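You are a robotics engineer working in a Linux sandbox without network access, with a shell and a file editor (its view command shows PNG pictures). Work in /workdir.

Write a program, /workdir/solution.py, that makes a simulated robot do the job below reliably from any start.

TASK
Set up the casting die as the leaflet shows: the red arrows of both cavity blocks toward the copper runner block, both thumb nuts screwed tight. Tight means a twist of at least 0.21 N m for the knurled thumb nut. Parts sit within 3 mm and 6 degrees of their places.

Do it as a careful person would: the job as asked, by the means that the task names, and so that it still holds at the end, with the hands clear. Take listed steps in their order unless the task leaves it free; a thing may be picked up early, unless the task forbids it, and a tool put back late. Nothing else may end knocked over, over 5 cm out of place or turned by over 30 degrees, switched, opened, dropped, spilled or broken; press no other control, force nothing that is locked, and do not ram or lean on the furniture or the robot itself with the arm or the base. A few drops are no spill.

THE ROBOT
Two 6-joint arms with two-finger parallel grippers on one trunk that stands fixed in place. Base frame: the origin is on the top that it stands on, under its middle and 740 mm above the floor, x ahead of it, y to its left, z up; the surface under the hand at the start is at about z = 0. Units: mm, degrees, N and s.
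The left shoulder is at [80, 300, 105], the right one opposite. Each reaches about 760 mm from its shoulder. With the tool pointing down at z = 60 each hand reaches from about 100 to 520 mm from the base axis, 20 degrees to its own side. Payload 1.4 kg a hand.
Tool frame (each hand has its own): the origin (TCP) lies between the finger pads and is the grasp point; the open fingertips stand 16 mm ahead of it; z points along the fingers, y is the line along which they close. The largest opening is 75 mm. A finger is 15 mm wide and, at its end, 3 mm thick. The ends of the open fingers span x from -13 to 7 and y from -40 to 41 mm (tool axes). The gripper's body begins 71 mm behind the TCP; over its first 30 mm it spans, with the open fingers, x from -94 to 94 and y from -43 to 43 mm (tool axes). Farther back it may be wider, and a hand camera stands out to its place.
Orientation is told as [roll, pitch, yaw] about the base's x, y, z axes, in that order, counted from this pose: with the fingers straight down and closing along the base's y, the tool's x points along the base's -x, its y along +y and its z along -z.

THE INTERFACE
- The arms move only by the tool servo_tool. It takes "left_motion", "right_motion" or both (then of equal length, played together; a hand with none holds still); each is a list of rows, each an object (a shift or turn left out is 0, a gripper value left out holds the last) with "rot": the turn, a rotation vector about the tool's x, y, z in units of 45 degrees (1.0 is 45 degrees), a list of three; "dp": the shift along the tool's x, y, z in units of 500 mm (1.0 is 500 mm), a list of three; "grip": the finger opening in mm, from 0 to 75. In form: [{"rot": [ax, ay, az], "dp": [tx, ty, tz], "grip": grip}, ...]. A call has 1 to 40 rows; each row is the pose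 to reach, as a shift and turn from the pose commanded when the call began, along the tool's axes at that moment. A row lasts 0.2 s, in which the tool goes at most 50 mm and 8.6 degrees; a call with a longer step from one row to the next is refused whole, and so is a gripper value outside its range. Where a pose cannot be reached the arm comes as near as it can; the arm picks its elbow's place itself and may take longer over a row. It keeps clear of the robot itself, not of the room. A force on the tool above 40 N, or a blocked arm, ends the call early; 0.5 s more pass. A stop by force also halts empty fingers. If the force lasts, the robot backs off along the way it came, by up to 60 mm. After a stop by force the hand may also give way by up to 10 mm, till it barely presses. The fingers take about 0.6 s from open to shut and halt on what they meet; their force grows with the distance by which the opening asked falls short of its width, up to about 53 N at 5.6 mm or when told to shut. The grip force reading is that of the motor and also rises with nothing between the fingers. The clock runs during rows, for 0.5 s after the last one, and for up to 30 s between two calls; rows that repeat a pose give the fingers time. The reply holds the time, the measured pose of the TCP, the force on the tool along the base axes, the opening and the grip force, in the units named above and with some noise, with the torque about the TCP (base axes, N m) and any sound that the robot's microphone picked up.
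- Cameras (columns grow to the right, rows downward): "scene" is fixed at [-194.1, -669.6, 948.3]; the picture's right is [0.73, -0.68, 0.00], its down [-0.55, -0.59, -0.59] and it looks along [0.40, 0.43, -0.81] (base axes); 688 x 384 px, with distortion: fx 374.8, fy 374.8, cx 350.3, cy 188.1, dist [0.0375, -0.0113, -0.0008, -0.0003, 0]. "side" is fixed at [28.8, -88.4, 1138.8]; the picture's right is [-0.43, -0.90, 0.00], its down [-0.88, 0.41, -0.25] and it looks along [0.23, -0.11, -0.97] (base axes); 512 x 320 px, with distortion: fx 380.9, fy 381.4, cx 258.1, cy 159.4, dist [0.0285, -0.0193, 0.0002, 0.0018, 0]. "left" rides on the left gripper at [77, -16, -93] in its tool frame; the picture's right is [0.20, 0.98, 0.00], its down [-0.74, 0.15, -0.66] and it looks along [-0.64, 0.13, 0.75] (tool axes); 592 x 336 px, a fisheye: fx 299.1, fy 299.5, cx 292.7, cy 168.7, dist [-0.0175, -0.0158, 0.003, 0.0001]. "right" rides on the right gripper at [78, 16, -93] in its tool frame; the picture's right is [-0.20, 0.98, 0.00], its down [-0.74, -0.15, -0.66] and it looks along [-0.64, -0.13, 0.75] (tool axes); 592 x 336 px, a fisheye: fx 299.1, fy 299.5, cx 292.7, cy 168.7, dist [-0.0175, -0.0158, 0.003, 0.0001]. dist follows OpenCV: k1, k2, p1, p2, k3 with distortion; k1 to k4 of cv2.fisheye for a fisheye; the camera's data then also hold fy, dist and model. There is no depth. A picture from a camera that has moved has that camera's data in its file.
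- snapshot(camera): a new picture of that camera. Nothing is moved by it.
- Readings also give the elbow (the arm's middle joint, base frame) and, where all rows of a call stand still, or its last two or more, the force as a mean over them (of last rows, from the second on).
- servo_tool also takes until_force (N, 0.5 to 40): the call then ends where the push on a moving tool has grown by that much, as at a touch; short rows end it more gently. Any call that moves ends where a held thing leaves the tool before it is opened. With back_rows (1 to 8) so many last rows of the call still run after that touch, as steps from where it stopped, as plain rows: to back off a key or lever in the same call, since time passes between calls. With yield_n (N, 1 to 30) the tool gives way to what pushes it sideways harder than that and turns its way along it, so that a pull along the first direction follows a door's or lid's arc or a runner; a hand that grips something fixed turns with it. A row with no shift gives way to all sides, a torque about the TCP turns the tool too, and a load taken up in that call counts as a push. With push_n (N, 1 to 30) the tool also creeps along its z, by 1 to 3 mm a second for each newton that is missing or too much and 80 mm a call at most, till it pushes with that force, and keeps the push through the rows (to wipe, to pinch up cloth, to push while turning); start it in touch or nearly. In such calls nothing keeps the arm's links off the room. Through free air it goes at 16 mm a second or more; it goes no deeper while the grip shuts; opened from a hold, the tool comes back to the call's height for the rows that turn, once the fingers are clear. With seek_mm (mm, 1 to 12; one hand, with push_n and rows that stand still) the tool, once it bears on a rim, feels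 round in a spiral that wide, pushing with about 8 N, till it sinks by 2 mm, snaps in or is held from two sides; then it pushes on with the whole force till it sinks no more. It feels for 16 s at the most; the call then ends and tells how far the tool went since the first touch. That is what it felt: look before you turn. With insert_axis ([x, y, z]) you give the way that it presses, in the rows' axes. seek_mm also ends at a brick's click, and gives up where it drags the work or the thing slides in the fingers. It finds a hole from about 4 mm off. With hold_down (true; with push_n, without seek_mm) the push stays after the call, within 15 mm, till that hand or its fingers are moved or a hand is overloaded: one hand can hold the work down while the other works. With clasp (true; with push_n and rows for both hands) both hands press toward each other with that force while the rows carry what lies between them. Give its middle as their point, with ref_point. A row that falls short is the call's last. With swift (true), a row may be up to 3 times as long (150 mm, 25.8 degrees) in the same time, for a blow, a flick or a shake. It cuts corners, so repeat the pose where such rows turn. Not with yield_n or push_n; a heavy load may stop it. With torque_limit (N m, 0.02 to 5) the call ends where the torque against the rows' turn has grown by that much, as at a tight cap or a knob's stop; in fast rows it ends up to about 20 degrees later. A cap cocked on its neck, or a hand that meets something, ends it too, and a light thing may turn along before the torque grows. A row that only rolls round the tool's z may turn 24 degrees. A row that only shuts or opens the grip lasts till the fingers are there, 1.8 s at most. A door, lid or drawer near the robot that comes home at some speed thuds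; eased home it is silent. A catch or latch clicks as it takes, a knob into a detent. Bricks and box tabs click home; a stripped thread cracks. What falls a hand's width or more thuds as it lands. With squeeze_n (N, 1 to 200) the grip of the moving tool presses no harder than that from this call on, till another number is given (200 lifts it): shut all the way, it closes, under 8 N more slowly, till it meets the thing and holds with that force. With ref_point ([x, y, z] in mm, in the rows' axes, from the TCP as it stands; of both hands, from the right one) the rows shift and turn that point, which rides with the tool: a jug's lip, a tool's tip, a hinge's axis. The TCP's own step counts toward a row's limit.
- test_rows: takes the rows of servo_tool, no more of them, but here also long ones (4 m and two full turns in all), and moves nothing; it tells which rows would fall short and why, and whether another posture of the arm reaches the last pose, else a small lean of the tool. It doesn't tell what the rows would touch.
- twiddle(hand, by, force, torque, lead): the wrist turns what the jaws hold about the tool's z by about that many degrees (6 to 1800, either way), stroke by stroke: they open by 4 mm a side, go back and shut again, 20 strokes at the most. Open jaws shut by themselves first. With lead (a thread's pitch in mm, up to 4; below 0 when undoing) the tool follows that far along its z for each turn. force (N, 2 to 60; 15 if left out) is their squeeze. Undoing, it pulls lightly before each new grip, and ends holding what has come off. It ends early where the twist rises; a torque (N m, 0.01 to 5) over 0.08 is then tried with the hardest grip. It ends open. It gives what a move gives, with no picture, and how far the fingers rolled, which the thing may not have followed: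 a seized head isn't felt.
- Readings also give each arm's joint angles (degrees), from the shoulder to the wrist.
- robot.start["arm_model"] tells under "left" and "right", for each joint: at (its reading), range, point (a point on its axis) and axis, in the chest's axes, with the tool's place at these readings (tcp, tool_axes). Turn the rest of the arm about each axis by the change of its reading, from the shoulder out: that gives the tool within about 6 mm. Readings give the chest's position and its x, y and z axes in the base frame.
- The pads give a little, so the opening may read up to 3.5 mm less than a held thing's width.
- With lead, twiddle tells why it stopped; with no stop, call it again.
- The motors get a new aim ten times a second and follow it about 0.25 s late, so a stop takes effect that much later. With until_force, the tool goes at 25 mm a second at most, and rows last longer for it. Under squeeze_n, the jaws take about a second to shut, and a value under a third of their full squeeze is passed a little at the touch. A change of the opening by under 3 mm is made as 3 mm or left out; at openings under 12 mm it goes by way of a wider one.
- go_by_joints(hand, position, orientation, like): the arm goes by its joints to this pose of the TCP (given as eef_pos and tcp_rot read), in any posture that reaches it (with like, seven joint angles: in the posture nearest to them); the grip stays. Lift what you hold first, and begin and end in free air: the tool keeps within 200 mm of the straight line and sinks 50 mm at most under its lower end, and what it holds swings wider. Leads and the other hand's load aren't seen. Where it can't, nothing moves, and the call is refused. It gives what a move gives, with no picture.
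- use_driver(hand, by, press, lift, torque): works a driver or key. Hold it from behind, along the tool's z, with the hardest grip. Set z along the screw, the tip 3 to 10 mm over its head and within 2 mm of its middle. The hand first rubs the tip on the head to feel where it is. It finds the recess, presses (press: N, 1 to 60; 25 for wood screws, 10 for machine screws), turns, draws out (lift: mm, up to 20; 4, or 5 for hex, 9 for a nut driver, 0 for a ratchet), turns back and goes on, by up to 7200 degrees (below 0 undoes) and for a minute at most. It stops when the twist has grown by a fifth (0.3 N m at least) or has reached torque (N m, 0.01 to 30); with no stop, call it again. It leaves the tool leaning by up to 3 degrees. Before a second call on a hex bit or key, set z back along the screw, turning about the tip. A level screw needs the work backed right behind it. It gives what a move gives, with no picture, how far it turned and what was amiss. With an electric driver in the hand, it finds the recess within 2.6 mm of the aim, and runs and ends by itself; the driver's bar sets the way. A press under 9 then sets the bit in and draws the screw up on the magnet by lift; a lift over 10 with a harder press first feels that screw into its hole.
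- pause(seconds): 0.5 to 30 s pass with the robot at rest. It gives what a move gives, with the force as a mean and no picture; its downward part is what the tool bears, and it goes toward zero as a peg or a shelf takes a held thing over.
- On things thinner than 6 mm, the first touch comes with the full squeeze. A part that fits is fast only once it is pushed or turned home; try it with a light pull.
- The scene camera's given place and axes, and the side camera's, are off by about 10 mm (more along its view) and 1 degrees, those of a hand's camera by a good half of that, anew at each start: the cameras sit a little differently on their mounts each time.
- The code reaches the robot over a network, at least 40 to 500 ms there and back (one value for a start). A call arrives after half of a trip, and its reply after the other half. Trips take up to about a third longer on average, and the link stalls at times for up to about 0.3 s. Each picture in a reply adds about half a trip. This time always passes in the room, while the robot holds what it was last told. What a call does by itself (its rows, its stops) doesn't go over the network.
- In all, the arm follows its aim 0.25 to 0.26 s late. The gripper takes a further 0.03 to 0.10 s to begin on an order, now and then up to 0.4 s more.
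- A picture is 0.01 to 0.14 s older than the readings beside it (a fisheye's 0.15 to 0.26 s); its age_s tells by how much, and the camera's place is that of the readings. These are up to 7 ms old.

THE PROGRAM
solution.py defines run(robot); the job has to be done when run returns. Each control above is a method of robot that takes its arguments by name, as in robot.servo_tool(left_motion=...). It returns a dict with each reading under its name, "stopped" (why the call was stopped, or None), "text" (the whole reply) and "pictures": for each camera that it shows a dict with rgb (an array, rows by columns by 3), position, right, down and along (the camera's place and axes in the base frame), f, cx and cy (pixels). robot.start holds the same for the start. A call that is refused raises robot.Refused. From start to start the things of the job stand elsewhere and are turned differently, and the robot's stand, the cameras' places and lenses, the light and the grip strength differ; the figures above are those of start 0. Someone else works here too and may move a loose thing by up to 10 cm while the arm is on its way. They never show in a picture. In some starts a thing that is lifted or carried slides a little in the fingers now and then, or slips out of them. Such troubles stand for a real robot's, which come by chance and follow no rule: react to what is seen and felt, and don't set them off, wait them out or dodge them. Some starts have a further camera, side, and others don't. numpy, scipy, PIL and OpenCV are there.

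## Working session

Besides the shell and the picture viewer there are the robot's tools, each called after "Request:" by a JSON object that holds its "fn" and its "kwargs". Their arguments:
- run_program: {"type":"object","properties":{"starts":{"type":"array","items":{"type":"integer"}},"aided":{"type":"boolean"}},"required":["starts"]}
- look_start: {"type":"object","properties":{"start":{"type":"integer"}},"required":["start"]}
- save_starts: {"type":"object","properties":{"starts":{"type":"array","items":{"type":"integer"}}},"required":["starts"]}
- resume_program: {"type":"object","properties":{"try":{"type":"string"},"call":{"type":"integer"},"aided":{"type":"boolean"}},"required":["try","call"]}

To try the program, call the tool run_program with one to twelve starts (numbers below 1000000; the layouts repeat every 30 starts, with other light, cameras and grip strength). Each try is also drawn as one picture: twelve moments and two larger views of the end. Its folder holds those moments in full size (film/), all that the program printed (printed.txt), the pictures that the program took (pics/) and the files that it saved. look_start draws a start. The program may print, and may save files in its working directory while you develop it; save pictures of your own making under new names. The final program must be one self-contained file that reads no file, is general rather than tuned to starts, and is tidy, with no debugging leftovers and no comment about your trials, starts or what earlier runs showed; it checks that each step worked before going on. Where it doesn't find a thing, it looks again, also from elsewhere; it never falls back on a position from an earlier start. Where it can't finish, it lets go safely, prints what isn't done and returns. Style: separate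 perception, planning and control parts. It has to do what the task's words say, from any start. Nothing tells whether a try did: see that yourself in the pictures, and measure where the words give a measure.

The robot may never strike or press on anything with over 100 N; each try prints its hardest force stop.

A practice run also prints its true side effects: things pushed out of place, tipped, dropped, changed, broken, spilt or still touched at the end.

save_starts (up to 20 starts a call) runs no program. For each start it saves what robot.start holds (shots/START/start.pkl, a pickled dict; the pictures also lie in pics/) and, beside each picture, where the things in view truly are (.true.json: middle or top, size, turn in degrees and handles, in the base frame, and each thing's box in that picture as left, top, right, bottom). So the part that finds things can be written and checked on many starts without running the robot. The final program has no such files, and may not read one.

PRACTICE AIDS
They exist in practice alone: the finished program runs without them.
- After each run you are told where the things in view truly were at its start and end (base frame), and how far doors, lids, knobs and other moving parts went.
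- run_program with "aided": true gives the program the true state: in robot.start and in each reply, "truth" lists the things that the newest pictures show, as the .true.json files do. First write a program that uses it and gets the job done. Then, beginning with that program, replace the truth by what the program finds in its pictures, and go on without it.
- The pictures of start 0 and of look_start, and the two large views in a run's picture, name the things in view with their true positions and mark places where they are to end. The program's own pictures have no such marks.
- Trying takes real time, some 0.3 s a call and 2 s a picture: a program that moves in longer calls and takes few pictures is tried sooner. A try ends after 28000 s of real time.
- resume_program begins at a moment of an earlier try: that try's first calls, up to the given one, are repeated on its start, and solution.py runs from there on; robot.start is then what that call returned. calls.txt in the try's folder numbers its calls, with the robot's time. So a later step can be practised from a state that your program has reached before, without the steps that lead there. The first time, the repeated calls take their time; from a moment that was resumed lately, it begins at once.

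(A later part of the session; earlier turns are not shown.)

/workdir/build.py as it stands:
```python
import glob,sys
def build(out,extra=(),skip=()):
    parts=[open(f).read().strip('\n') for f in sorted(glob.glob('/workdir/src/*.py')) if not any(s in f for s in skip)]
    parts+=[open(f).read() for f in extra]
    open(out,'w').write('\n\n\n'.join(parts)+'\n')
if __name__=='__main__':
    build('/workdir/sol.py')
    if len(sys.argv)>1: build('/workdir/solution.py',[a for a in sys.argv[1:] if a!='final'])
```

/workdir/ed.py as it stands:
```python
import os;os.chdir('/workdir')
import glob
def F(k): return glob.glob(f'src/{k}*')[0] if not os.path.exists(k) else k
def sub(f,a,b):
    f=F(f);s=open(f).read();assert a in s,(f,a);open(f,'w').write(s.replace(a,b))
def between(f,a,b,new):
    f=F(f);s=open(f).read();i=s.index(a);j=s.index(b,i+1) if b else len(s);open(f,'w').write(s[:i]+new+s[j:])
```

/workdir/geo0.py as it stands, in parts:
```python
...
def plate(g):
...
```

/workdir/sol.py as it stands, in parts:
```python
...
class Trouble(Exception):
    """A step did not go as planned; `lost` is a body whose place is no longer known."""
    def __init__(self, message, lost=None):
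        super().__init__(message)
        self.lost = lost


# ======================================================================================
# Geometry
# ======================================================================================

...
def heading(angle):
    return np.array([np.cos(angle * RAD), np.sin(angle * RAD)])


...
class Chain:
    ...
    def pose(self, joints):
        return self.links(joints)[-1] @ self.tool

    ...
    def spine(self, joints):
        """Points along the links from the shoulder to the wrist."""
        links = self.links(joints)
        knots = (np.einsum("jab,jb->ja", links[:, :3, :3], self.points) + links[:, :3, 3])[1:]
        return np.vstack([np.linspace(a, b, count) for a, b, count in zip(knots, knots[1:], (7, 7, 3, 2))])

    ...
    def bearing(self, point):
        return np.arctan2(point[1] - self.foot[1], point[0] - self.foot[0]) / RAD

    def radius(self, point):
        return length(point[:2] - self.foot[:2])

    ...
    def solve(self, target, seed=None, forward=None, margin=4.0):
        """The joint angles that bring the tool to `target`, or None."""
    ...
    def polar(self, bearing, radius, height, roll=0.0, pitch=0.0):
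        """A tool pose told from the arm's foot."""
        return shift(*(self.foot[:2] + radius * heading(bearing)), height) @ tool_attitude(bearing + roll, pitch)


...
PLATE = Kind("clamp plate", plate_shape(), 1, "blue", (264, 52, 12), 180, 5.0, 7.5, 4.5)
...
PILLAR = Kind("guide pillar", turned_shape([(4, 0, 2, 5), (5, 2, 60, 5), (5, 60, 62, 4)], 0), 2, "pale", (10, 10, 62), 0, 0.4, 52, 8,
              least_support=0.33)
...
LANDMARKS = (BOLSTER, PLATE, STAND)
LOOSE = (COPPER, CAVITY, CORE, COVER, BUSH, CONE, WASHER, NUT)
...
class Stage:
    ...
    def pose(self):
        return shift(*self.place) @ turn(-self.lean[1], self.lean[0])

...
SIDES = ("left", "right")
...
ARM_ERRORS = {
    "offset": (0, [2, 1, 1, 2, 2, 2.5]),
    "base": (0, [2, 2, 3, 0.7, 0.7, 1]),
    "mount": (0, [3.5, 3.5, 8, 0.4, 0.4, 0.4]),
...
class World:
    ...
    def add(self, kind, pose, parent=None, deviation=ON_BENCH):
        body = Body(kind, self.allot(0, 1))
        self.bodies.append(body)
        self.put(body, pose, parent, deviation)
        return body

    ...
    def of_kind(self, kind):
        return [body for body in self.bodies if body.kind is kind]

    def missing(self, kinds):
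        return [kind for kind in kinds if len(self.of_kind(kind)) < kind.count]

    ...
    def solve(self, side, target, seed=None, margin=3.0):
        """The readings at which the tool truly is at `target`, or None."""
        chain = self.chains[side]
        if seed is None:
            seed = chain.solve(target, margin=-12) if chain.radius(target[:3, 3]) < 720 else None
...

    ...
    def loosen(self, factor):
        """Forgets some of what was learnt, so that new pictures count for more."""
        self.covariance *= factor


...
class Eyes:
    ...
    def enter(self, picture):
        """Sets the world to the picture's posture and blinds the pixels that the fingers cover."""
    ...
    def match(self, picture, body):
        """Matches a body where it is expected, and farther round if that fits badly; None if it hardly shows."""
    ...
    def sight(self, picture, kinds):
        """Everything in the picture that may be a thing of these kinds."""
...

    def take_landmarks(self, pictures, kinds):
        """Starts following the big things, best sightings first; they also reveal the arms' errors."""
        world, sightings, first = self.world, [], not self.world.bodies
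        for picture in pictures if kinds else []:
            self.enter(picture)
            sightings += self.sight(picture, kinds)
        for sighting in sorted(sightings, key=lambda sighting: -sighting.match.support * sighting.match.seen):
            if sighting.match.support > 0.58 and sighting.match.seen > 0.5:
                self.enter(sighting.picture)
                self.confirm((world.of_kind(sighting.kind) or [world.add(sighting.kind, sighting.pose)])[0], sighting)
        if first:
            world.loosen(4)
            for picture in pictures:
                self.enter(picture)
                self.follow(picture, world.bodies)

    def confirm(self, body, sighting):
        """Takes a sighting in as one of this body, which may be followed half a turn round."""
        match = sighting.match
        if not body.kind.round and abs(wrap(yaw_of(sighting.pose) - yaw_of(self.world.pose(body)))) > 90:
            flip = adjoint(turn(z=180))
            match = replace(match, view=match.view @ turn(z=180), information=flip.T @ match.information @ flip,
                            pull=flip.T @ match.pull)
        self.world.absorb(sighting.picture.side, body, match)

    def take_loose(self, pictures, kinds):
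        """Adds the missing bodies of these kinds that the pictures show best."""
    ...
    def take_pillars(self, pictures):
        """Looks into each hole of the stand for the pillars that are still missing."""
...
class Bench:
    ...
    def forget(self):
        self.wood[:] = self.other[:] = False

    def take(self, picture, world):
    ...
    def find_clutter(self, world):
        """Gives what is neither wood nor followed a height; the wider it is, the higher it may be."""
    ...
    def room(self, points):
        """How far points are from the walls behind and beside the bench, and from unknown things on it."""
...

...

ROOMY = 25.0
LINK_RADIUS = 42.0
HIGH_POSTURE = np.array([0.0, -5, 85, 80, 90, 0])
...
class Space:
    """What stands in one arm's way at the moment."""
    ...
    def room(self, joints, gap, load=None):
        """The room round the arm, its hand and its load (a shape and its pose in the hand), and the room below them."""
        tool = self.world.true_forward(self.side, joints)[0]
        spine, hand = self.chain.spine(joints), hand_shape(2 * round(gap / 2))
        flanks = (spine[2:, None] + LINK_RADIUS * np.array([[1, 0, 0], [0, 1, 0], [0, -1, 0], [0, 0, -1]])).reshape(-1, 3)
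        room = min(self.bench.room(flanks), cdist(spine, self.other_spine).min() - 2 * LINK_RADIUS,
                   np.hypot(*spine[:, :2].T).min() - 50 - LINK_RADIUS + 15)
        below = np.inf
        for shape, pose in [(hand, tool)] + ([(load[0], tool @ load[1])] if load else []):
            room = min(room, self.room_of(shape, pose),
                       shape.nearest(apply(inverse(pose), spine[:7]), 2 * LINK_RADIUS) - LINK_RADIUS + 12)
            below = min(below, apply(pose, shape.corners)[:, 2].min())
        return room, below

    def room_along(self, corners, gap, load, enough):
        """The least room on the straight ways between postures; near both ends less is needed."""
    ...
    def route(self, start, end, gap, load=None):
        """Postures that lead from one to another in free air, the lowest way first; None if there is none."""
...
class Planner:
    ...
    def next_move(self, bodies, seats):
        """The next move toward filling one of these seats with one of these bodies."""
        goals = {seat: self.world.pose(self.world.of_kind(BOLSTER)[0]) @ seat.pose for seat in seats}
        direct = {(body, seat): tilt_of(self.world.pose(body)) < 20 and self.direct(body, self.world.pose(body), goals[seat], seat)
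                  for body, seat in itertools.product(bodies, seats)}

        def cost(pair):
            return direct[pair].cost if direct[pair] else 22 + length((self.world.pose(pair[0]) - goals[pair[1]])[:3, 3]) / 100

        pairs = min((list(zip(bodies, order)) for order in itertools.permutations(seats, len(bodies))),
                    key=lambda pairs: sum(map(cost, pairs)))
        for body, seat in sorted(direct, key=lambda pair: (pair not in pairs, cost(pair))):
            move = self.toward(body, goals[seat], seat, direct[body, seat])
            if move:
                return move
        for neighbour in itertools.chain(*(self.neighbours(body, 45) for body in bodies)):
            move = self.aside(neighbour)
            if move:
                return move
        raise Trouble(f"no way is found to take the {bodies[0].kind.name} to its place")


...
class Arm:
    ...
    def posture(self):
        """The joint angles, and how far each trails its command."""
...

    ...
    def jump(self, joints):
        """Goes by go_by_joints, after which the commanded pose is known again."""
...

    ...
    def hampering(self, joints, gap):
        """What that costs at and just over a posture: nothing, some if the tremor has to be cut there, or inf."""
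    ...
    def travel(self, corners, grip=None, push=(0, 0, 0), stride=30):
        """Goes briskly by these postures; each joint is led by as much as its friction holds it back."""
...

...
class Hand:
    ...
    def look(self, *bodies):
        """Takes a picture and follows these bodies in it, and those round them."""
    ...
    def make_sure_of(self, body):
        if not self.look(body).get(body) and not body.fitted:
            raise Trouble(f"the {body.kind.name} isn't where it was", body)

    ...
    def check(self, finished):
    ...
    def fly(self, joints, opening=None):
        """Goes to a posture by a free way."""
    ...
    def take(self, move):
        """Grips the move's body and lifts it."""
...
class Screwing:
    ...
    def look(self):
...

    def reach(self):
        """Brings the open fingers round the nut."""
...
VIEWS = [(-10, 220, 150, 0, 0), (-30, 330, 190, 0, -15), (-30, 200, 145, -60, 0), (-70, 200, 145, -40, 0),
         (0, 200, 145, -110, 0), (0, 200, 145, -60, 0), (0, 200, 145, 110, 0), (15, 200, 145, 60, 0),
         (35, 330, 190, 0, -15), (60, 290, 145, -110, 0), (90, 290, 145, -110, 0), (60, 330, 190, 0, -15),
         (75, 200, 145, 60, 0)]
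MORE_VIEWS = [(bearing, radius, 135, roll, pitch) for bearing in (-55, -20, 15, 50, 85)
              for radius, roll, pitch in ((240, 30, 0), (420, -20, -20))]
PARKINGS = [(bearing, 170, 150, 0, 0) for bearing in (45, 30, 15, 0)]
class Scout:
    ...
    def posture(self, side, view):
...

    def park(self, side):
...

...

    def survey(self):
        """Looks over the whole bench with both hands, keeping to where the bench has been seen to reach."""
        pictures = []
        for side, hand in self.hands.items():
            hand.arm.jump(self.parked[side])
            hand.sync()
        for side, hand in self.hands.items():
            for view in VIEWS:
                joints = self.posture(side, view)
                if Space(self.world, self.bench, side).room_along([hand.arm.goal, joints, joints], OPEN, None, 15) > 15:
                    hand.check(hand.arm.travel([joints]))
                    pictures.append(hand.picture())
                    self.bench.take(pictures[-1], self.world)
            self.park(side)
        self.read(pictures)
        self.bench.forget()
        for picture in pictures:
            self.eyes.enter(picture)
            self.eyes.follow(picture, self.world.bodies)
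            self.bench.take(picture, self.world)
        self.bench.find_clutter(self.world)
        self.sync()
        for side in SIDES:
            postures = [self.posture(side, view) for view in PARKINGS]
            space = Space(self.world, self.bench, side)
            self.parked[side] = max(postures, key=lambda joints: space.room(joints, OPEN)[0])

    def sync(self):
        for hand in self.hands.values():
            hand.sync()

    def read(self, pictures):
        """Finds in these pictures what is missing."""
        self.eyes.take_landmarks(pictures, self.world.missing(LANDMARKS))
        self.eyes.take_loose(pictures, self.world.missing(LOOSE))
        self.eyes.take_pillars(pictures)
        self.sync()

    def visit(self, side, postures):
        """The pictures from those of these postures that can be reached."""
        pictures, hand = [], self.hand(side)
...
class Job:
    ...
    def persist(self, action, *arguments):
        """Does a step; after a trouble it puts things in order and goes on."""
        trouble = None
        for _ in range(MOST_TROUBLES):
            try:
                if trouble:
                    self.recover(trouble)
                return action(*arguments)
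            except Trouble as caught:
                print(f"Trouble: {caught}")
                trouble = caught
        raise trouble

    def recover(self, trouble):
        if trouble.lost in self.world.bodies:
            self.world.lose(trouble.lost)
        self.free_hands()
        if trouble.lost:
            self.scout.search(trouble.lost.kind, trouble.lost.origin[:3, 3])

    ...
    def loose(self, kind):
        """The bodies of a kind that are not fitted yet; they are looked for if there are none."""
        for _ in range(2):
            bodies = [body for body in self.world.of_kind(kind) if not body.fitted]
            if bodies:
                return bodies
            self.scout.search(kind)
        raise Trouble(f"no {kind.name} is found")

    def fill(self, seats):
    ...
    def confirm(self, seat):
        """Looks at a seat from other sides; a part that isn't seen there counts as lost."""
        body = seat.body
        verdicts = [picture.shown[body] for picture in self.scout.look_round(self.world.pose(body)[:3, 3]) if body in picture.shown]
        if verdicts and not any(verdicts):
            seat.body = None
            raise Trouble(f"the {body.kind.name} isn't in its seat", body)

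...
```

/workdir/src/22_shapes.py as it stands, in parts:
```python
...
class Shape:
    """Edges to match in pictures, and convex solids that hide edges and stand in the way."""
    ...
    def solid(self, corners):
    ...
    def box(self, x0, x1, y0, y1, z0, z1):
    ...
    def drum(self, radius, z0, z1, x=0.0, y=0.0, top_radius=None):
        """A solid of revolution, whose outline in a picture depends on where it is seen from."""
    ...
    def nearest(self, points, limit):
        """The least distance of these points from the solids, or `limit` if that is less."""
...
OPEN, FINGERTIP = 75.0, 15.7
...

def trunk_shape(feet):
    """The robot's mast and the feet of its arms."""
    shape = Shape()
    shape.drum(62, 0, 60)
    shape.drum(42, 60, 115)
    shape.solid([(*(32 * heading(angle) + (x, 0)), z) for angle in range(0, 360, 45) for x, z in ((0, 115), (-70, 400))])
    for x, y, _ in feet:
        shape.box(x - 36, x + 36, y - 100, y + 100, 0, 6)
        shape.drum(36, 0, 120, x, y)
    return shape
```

View /workdir/v/f.png

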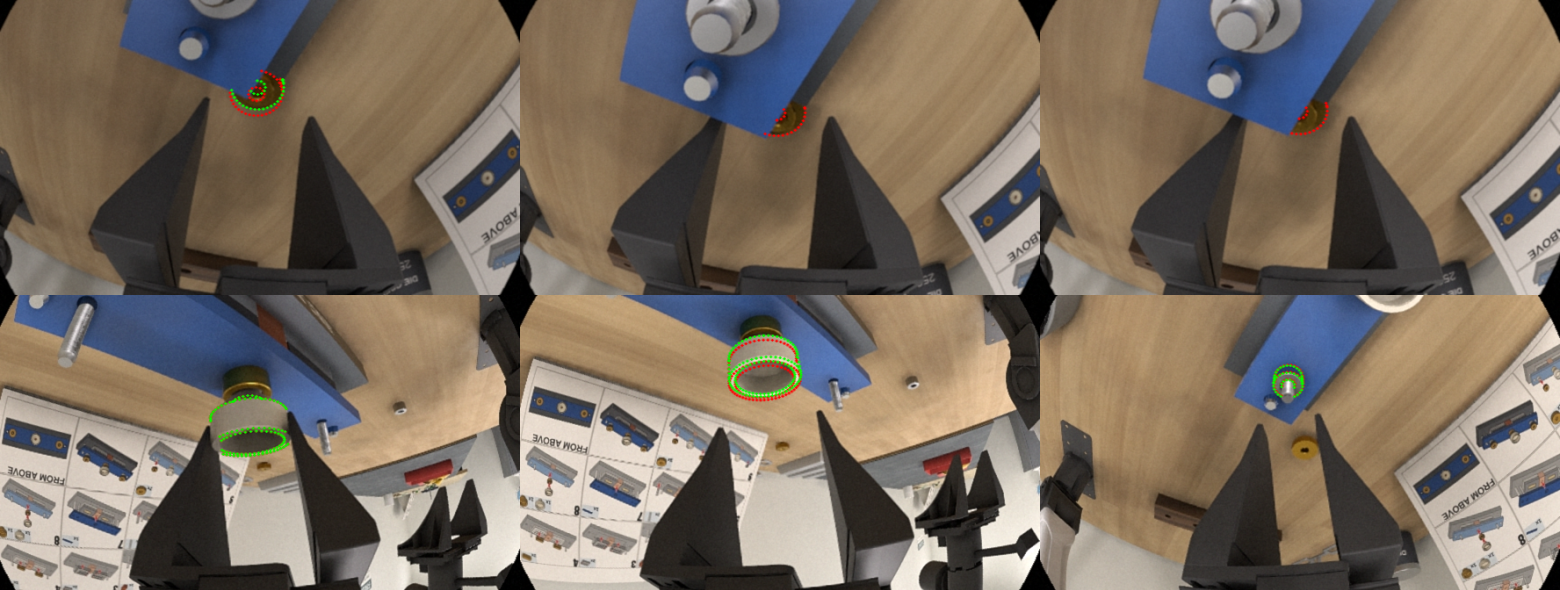

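```bash
cd /workdir && cat > e2.py <<'E'
from ed import *
between('68','    def survey(self):',None,'''    def survey(self):
        """Looks over the whole bench. Close looks at the die then tell each arm's errors, so that small things can be placed."""
        pictures = self.sweep()
        self.eyes.take_landmarks(pictures, LANDMARKS)
        self.chart(pictures)
        places = [self.world.pose(body)[:3, 3] for kind in LANDMARKS for body in self.world.of_kind(kind)]
        close = [picture for side in SIDES for place in places[:1] for picture in self.look_round(place, side)]
        self.eyes.take_landmarks(close, LANDMARKS)
        self.world.loosen(4)
        self.read(close + pictures)
        self.follow(close + pictures)
        self.chart(close + pictures)
        self.search(LANDMARKS + LOOSE + (PILLAR,))

    def sweep(self):
        """Pictures from all round with both hands, keeping to where the bench has been seen to reach."""
        pictures = []
        for side, hand in self.hands.items():
            hand.arm.jump(self.parked[side])
            hand.sync()
        for side, hand in self.hands.items():
            for view in VIEWS:
                joints = self.posture(side, view)
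                if Space(self.world, self.bench, side).room_along([hand.arm.goal, joints, joints], OPEN, None, 15) > 15:
                    hand.check(hand.arm.travel([joints]))
                    pictures.append(hand.picture())
                    self.bench.take(pictures[-1], self.world)
            self.park(side)
        return pictures

    def chart(self, pictures):
        """Maps the bench afresh and chooses where the arms wait."""
        self.bench.forget()
        for picture in pictures:
            self.eyes.enter(picture)
            self.bench.take(picture, self.world)
        self.bench.find_clutter(self.world)
        self.sync()
        for side in SIDES:
            space = Space(self.world, self.bench, side)
            self.parked[side] = max((self.posture(side, view) for view in PARKINGS), key=lambda joints: space.room(joints, OPEN)[0])

    def sync(self):
        for hand in self.hands.values():
            hand.sync()

    def follow(self, pictures):
        for picture in pictures:
            self.eyes.enter(picture)
            picture.shown = self.eyes.follow(picture, self.world.bodies)
        self.sync()

    def read(self, pictures):
        """Finds in these pictures what is missing."""
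        self.follow(pictures)
        self.eyes.take_landmarks(pictures, self.world.missing(LANDMARKS))
        self.eyes.take_loose(pictures, self.world.missing(LOOSE))
        self.eyes.take_pillars(pictures)
        self.sync()

    def visit(self, side, postures):
        """The pictures from those of these postures that can be reached."""
        pictures, hand = [], self.hand(side)
        for joints in postures:
            space = Space(self.world, self.bench, side)
            if joints is not None and min(space.room(joints, OPEN)) > 15 and not hand.arm.hampering(joints, OPEN) \\
                    and space.route(hand.arm.goal, joints, OPEN):
                hand.fly(joints, OPEN)
                pictures.append(hand.picture())
        return pictures

    def look_round(self, point, side=None):
        """Pictures of a place from three sides."""
        side = side or min(SIDES, key=lambda side: abs(self.world.chains[side].radius(point) - 280))
        chain, postures = self.world.chains[side], []
        space = Space(self.world, self.bench, side, parked=self.parked)
        for roll in (-75, 0, 75):
            options = (chain.solve(chain.polar(chain.bearing(point), max(chain.radius(point) - back, 190), height, roll * share, pitch))
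                       for back, height, share, pitch in itertools.product((0, 70, 150), (115, 150), (1, 0.4), (0, -20)))
            postures.append(next((joints for joints in options if joints is not None and min(space.room(joints, OPEN)) > 15), None))
        return self.visit(side, postures)

    def search(self, kinds, near=None):
        """Looks for the missing things of these kinds: round a place, at the plate, and then all over the bench."""
        places = [] if near is None else [near]
        places += [self.world.pose(plate)[:3, 3] for plate in self.world.of_kind(PLATE) if not plate.fitted]
        for place in places:
            if self.world.missing(kinds):
                self.read(self.look_round(place))
        for views in (MORE_VIEWS, VIEWS):
            for side in sorted(SIDES, key=lambda side: self.world.chains[side].radius(places[0]) if places else 0):
                if self.world.missing(kinds):
                    self.read(self.visit(side, [self.posture(side, view) for view in views]))
''')
between('38','    def take_landmarks(self','    def confirm(self','''    def take_landmarks(self, pictures, kinds):
        """Starts following the big things, best sightings first; they also reveal the arms' errors."""
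        world, sightings = self.world, []
        for picture in pictures if kinds else []:
            self.enter(picture)
            sightings += self.sight(picture, kinds)
        for sighting in sorted(sightings, key=lambda sighting: -sighting.match.support * sighting.match.seen):
            if sighting.match.support > 0.58 and sighting.match.seen > 0.5:
                self.enter(sighting.picture)
                self.confirm((world.of_kind(sighting.kind) or [world.add(sighting.kind, sighting.pose)])[0], sighting)

''')
sub('34','"offset": (0, [2, 1, 1, 2, 2, 2.5]),\n    "base": (0, [2, 2, 3, 0.7, 0.7, 1]),','"offset": (0, [1.7, 0.7, 0.7, 2.8, 2, 2.8]),\n    "base": ([0, 0, -1, 0, -0.9, 0], [2, 2, 3, 0.4, 0.5, 0.7]),')
sub('70','self.scout.search(trouble.lost.kind,','self.scout.search([trouble.lost.kind],')
sub('70','''        for _ in range(2):
            bodies = [body for body in self.world.of_kind(kind) if not body.fitted]
            if bodies:
                return bodies
            self.scout.search(kind)
        raise Trouble(f"no {kind.name} is found")
''','''        if all(body.fitted for body in self.world.of_kind(kind)):
            self.scout.search([kind])
        bodies = [body for body in self.world.of_kind(kind) if not body.fitted]
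        if not bodies:
            raise Stuck(f"no {kind.name} is found")
        return bodies
''')
sub('70','''            except Trouble as caught:
''','''            except Stuck:
                raise
            except Trouble as caught:
''')
sub('70','''        verdicts = [picture.shown[body] for picture in self.scout.look_round(self.world.pose(body)[:3, 3]) if body in picture.shown]
''','''        pictures = self.scout.look_round(self.world.pose(body)[:3, 3])
        self.scout.follow(pictures)
        verdicts = [picture.shown[body] for picture in pictures if body in picture.shown]
''')
sub('00','''        self.lost = lost
''','''        self.lost = lost


class Stuck(Trouble):
    """A trouble that another try would not mend."""
''')
sub('52','raise Trouble(f"no way is found','raise Stuck(f"no way is found')
sub('62','if not self.look(body).get(body) and not body.fitted:','if not self.look(body).get(body, True) and not body.fitted:')
between('22','def trunk_shape',None,'''def mast_shape():
    shape = Shape()
    shape.drum(60, 0, 60)
    shape.drum(42, 60, 115)
    shape.solid([(*(30 * heading(angle) + (x, 0)), z) for angle in range(0, 360, 45) for x, z in ((0, 115), (-120, 600))])
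    return shape


def trunk_shape(feet):
    """The robot's mast and the feet of its arms."""
    shape = mast_shape()
    for x, y, _ in feet:
        shape.box(x - 36, x + 36, y - 100, y + 100, 0, 6)
        shape.drum(36, 0, 120, x, y)
    return shape
''')
sub('50','np.hypot(*spine[:, :2].T).min() - 50 - LINK_RADIUS + 15)','MAST.nearest(spine, 2 * LINK_RADIUS) - LINK_RADIUS + 10)')
sub('50','ROOMY = 25.0\n','MAST = mast_shape()\nROOMY = 25.0\n')
E
python3 e2.py && python3 build.py && sed -n 110,206p src/22_shapes.py; sed -n 40,70p t20.py
```

```text
    def nearest(self, points, limit):
        """The least distance of these points from the solids, or `limit` if that is less."""
        near = points[np.all((points > self.bounds[0] - limit) & (points < self.bounds[1] + limit), axis=1)]
        return min(limit, self.distance(near).min()) if len(near) else limit


STUD_X, STUD_TOP, PILLAR_X = 97.0, 90.0, 120.0
STAND_HOLES, STAND_FLOOR = (-85.0, -35.0, 35.0, 85.0), 4.0


def bolster_shape():
    shape = Shape()
    shape.block(135, 45, 22, spacing=5)
    shape.rectangle(-84.85, 84.85, 25.4, 22, spacing=4)
    shape.rectangle(-14.45, 14.45, 25.4, 10, spacing=5)
    shape.frame(135, 45, 84.85, 25.4, 0, 22)
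    shape.box(-135, 135, -45, 45, 0, 10)
    for side in (1, -1):
        shape.rectangle(side * 14.45, side * 84.85, 25.4, 16, spacing=5)
        shape.box(side * 14.45, side * 84.85, -45, 45, 0, 16)
        shape.circle(5.3, 22, x=side * PILLAR_X)
        shape.drum(3.9, 22, STUD_TOP - 1, x=side * STUD_X)
    return shape


def stand_shape():
    shape = Shape()
    shape.block(110, 26, 22, spacing=5)
    shape.box(-110, 110, -26, 26, 0, 22)
    return shape


def plate_shape():
    shape = Shape()
    shape.block(132, 26, 12, spacing=5)
    shape.box(-132, 132, -26, 26, 0, 12)
    shape.circle(8.2, 12)
    for side in (1, -1):
        shape.circle(5.3, 12, x=side * PILLAR_X)
        shape.circle(4.8, 12, x=side * STUD_X)
    return shape


def copper_shape():
    shape = Shape()
    shape.block(14, 25, 38)
    shape.circle(4.6, 38)
    shape.box(-14, 14, -25, 25, 0, 38)
    return shape


ARROW_SPOTS = np.array([[28.0, 16.5, 20.0], [28.0, -16.5, 20.0]])


def cavity_shape():
    shape = Shape()
    shape.block(34.9, 24.7, 20)
    shape.rectangle(-19, 19, 8, 17.8)
    shape.frame(34.9, 24.7, 19, 8, 0, 17.8)
    shape.frame(34.9, 24.7, 25, 16, 0, 20)
    shape.box(-34.9, 34.9, -24.7, 24.7, 0, 12)
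    return shape


def core_shape():
    shape = Shape()
    shape.rectangle(-18.7, 18.7, 7.7, 0)
    shape.rectangle(-18.7, 18.7, 7.7, 17.5)
    shape.rectangle(-17.2, 17.2, 6.2, 19)
    for x, y in itertools.product((-18.7, 18.7), (-7.7, 7.7)):
        shape.line((x, y, 0), (x, y, 17.5))
    shape.solid([(sx * x, sy * y, z) for sx in (1, -1) for sy in (1, -1)
                 for x, y, z in ((18.7, 7.7, 0), (18.7, 7.7, 17.5), (17.2, 6.2, 19))])
    return shape


def cover_shape():
    shape = Shape()
    shape.block(34.55, 24.9, 12)
    shape.rectangle(-19.2, 19.2, 8.2, 12)
    shape.rectangle(-19.2, 19.2, 8.2, 0)
    shape.frame(34.55, 24.9, 19.2, 8.2, 0, 12)
    return shape


def turned_shape(steps, bore):
    """A round part from its steps (radius, foot, top, radius at the top) and the radius of its mouth."""
    shape = Shape()
    for radius, z0, z1, top_radius in steps:
        shape.drum(radius, z0, z1, top_radius=top_radius)
    for radius, z in {(r, z) for r0, z0, z1, r1 in steps for r, z in ((r0, z0), (r1, z1))}:
        shape.circle(radius, z)
    if bore:
        shape.circle(bore, steps[-1][2])
    return shape

            r=sp.route(q0,q1,m.width,(m.body.kind.shape,inverse(m.grasp))) if q0 is not None and q1 is not None else None
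            r0=Space(W,B,m.side,None,parked).route(parked[m.side],q0,m.opening) if q0 is not None else None
            pitch=180-tilt_of(m.grasp)
            if r is None or r0 is None or not m.seat or pitch>25 or m.cost>13 or m.body.fitted: out.append(f"{m.body.kind.name.split()[-1][:3] if 'block' not in m.body.kind.name else m.body.kind.name[:3]}:{m.side[0]}p{pitch:.0f}c{m.cost:.0f}s{m.strain:.0f}"+('' if m.seat else 'R')+('T' if m.body.fitted else '')+('NOROUTE' if r is None else '')+('NOGO' if r0 is None else '')+(f'({t1:.0f}s)' if t1>6 else ''))
            W.put(m.body,m.goal)
            for x in seats:
                if x.body is m.body: x.body=None
            if m.seat: m.seat.body=m.body;m.body.fitted=True
        else: out.append('LOOP')
    print(s,W.pose(W.of_kind(BOLSTER)[0])[:2,3],round(time.time()-t),' '.join(out),flush=True)
```

```bash
cd /workdir && ls && wc -l src/*.py dev/*.py && cat build.py
```

```text
__pycache__
build.py
bundle0.py
dev
e1.py
e2.py
ed.py
geo0.py
kin0.py
lib0.py
lib1.py
pics
res.sh
runs
shots
sol.py
solution.py
src
start0
t1.py
t10.py
t11.py
t12.py
t13.py
t14.py
t15.py
t16.py
t17.py
t18.py
t19.py
t2.py
t20.py
t21.py
t22.py
t23.py
t24.py
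t25.py
t26.py
t27.py
t28.py
t29.py
t3.py
t30.py
t31.py
t32.py
t33.py
t34.py
t35.py
t36.py
t37.py
t38.py
t39.py
t4.py
t40.py
t41.py
t42.py
t43.py
t44.py
t45.py
t5.py
t6.py
t7.py
t8.py
t9.py
t_list.py
tl.py
tools_montage.py
v
vis0.py
    35 src/00_head.py
    86 src/10_geometry.py
    90 src/20_chain.py
   255 src/22_shapes.py
    54 src/24_kinds.py
    88 src/26_die.py
    97 src/30_picture.py
   123 src/32_match.py
   218 src/34_world.py
    71 src/36_finder.py
   185 src/38_eyes.py
    62 src/39_bench.py
    96 src/50_space.py
   227 src/52_planner.py
   168 src/60_arm.py
   160 src/62_hand.py
    87 src/64_fitting.py
   132 src/66_screwing.py
   128 src/68_scout.py
   156 src/70_job.py
     1 dev/ck.py
    57 dev/dbg.py
     4 dev/noscrew.py
    45 dev/rec.py
    44 dev/replay.py
    10 dev/survey.py
    12 dev/util.py
    17 dev/x1.py
    16 dev/x2.py
    16 dev/x3.py
    15 dev/x4.py
    12 dev/x4r.py
    14 dev/x5.py
    25 dev/x6.py
     8 dev/x7.py
  2814 total
import glob,sys
def build(out,extra=(),skip=()):
    parts=[open(f).read().strip('\n') for f in sorted(glob.glob('/workdir/src/*.py')) if not any(s in f for s in skip)]
    parts+=[open(f).read() for f in extra]
    open(out,'w').write('\n\n\n'.join(parts)+'\n')
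if __name__=='__main__':
    build('/workdir/sol.py')
    if len(sys.argv)>1: build('/workdir/solution.py',[a for a in sys.argv[1:] if a!='final'])
```

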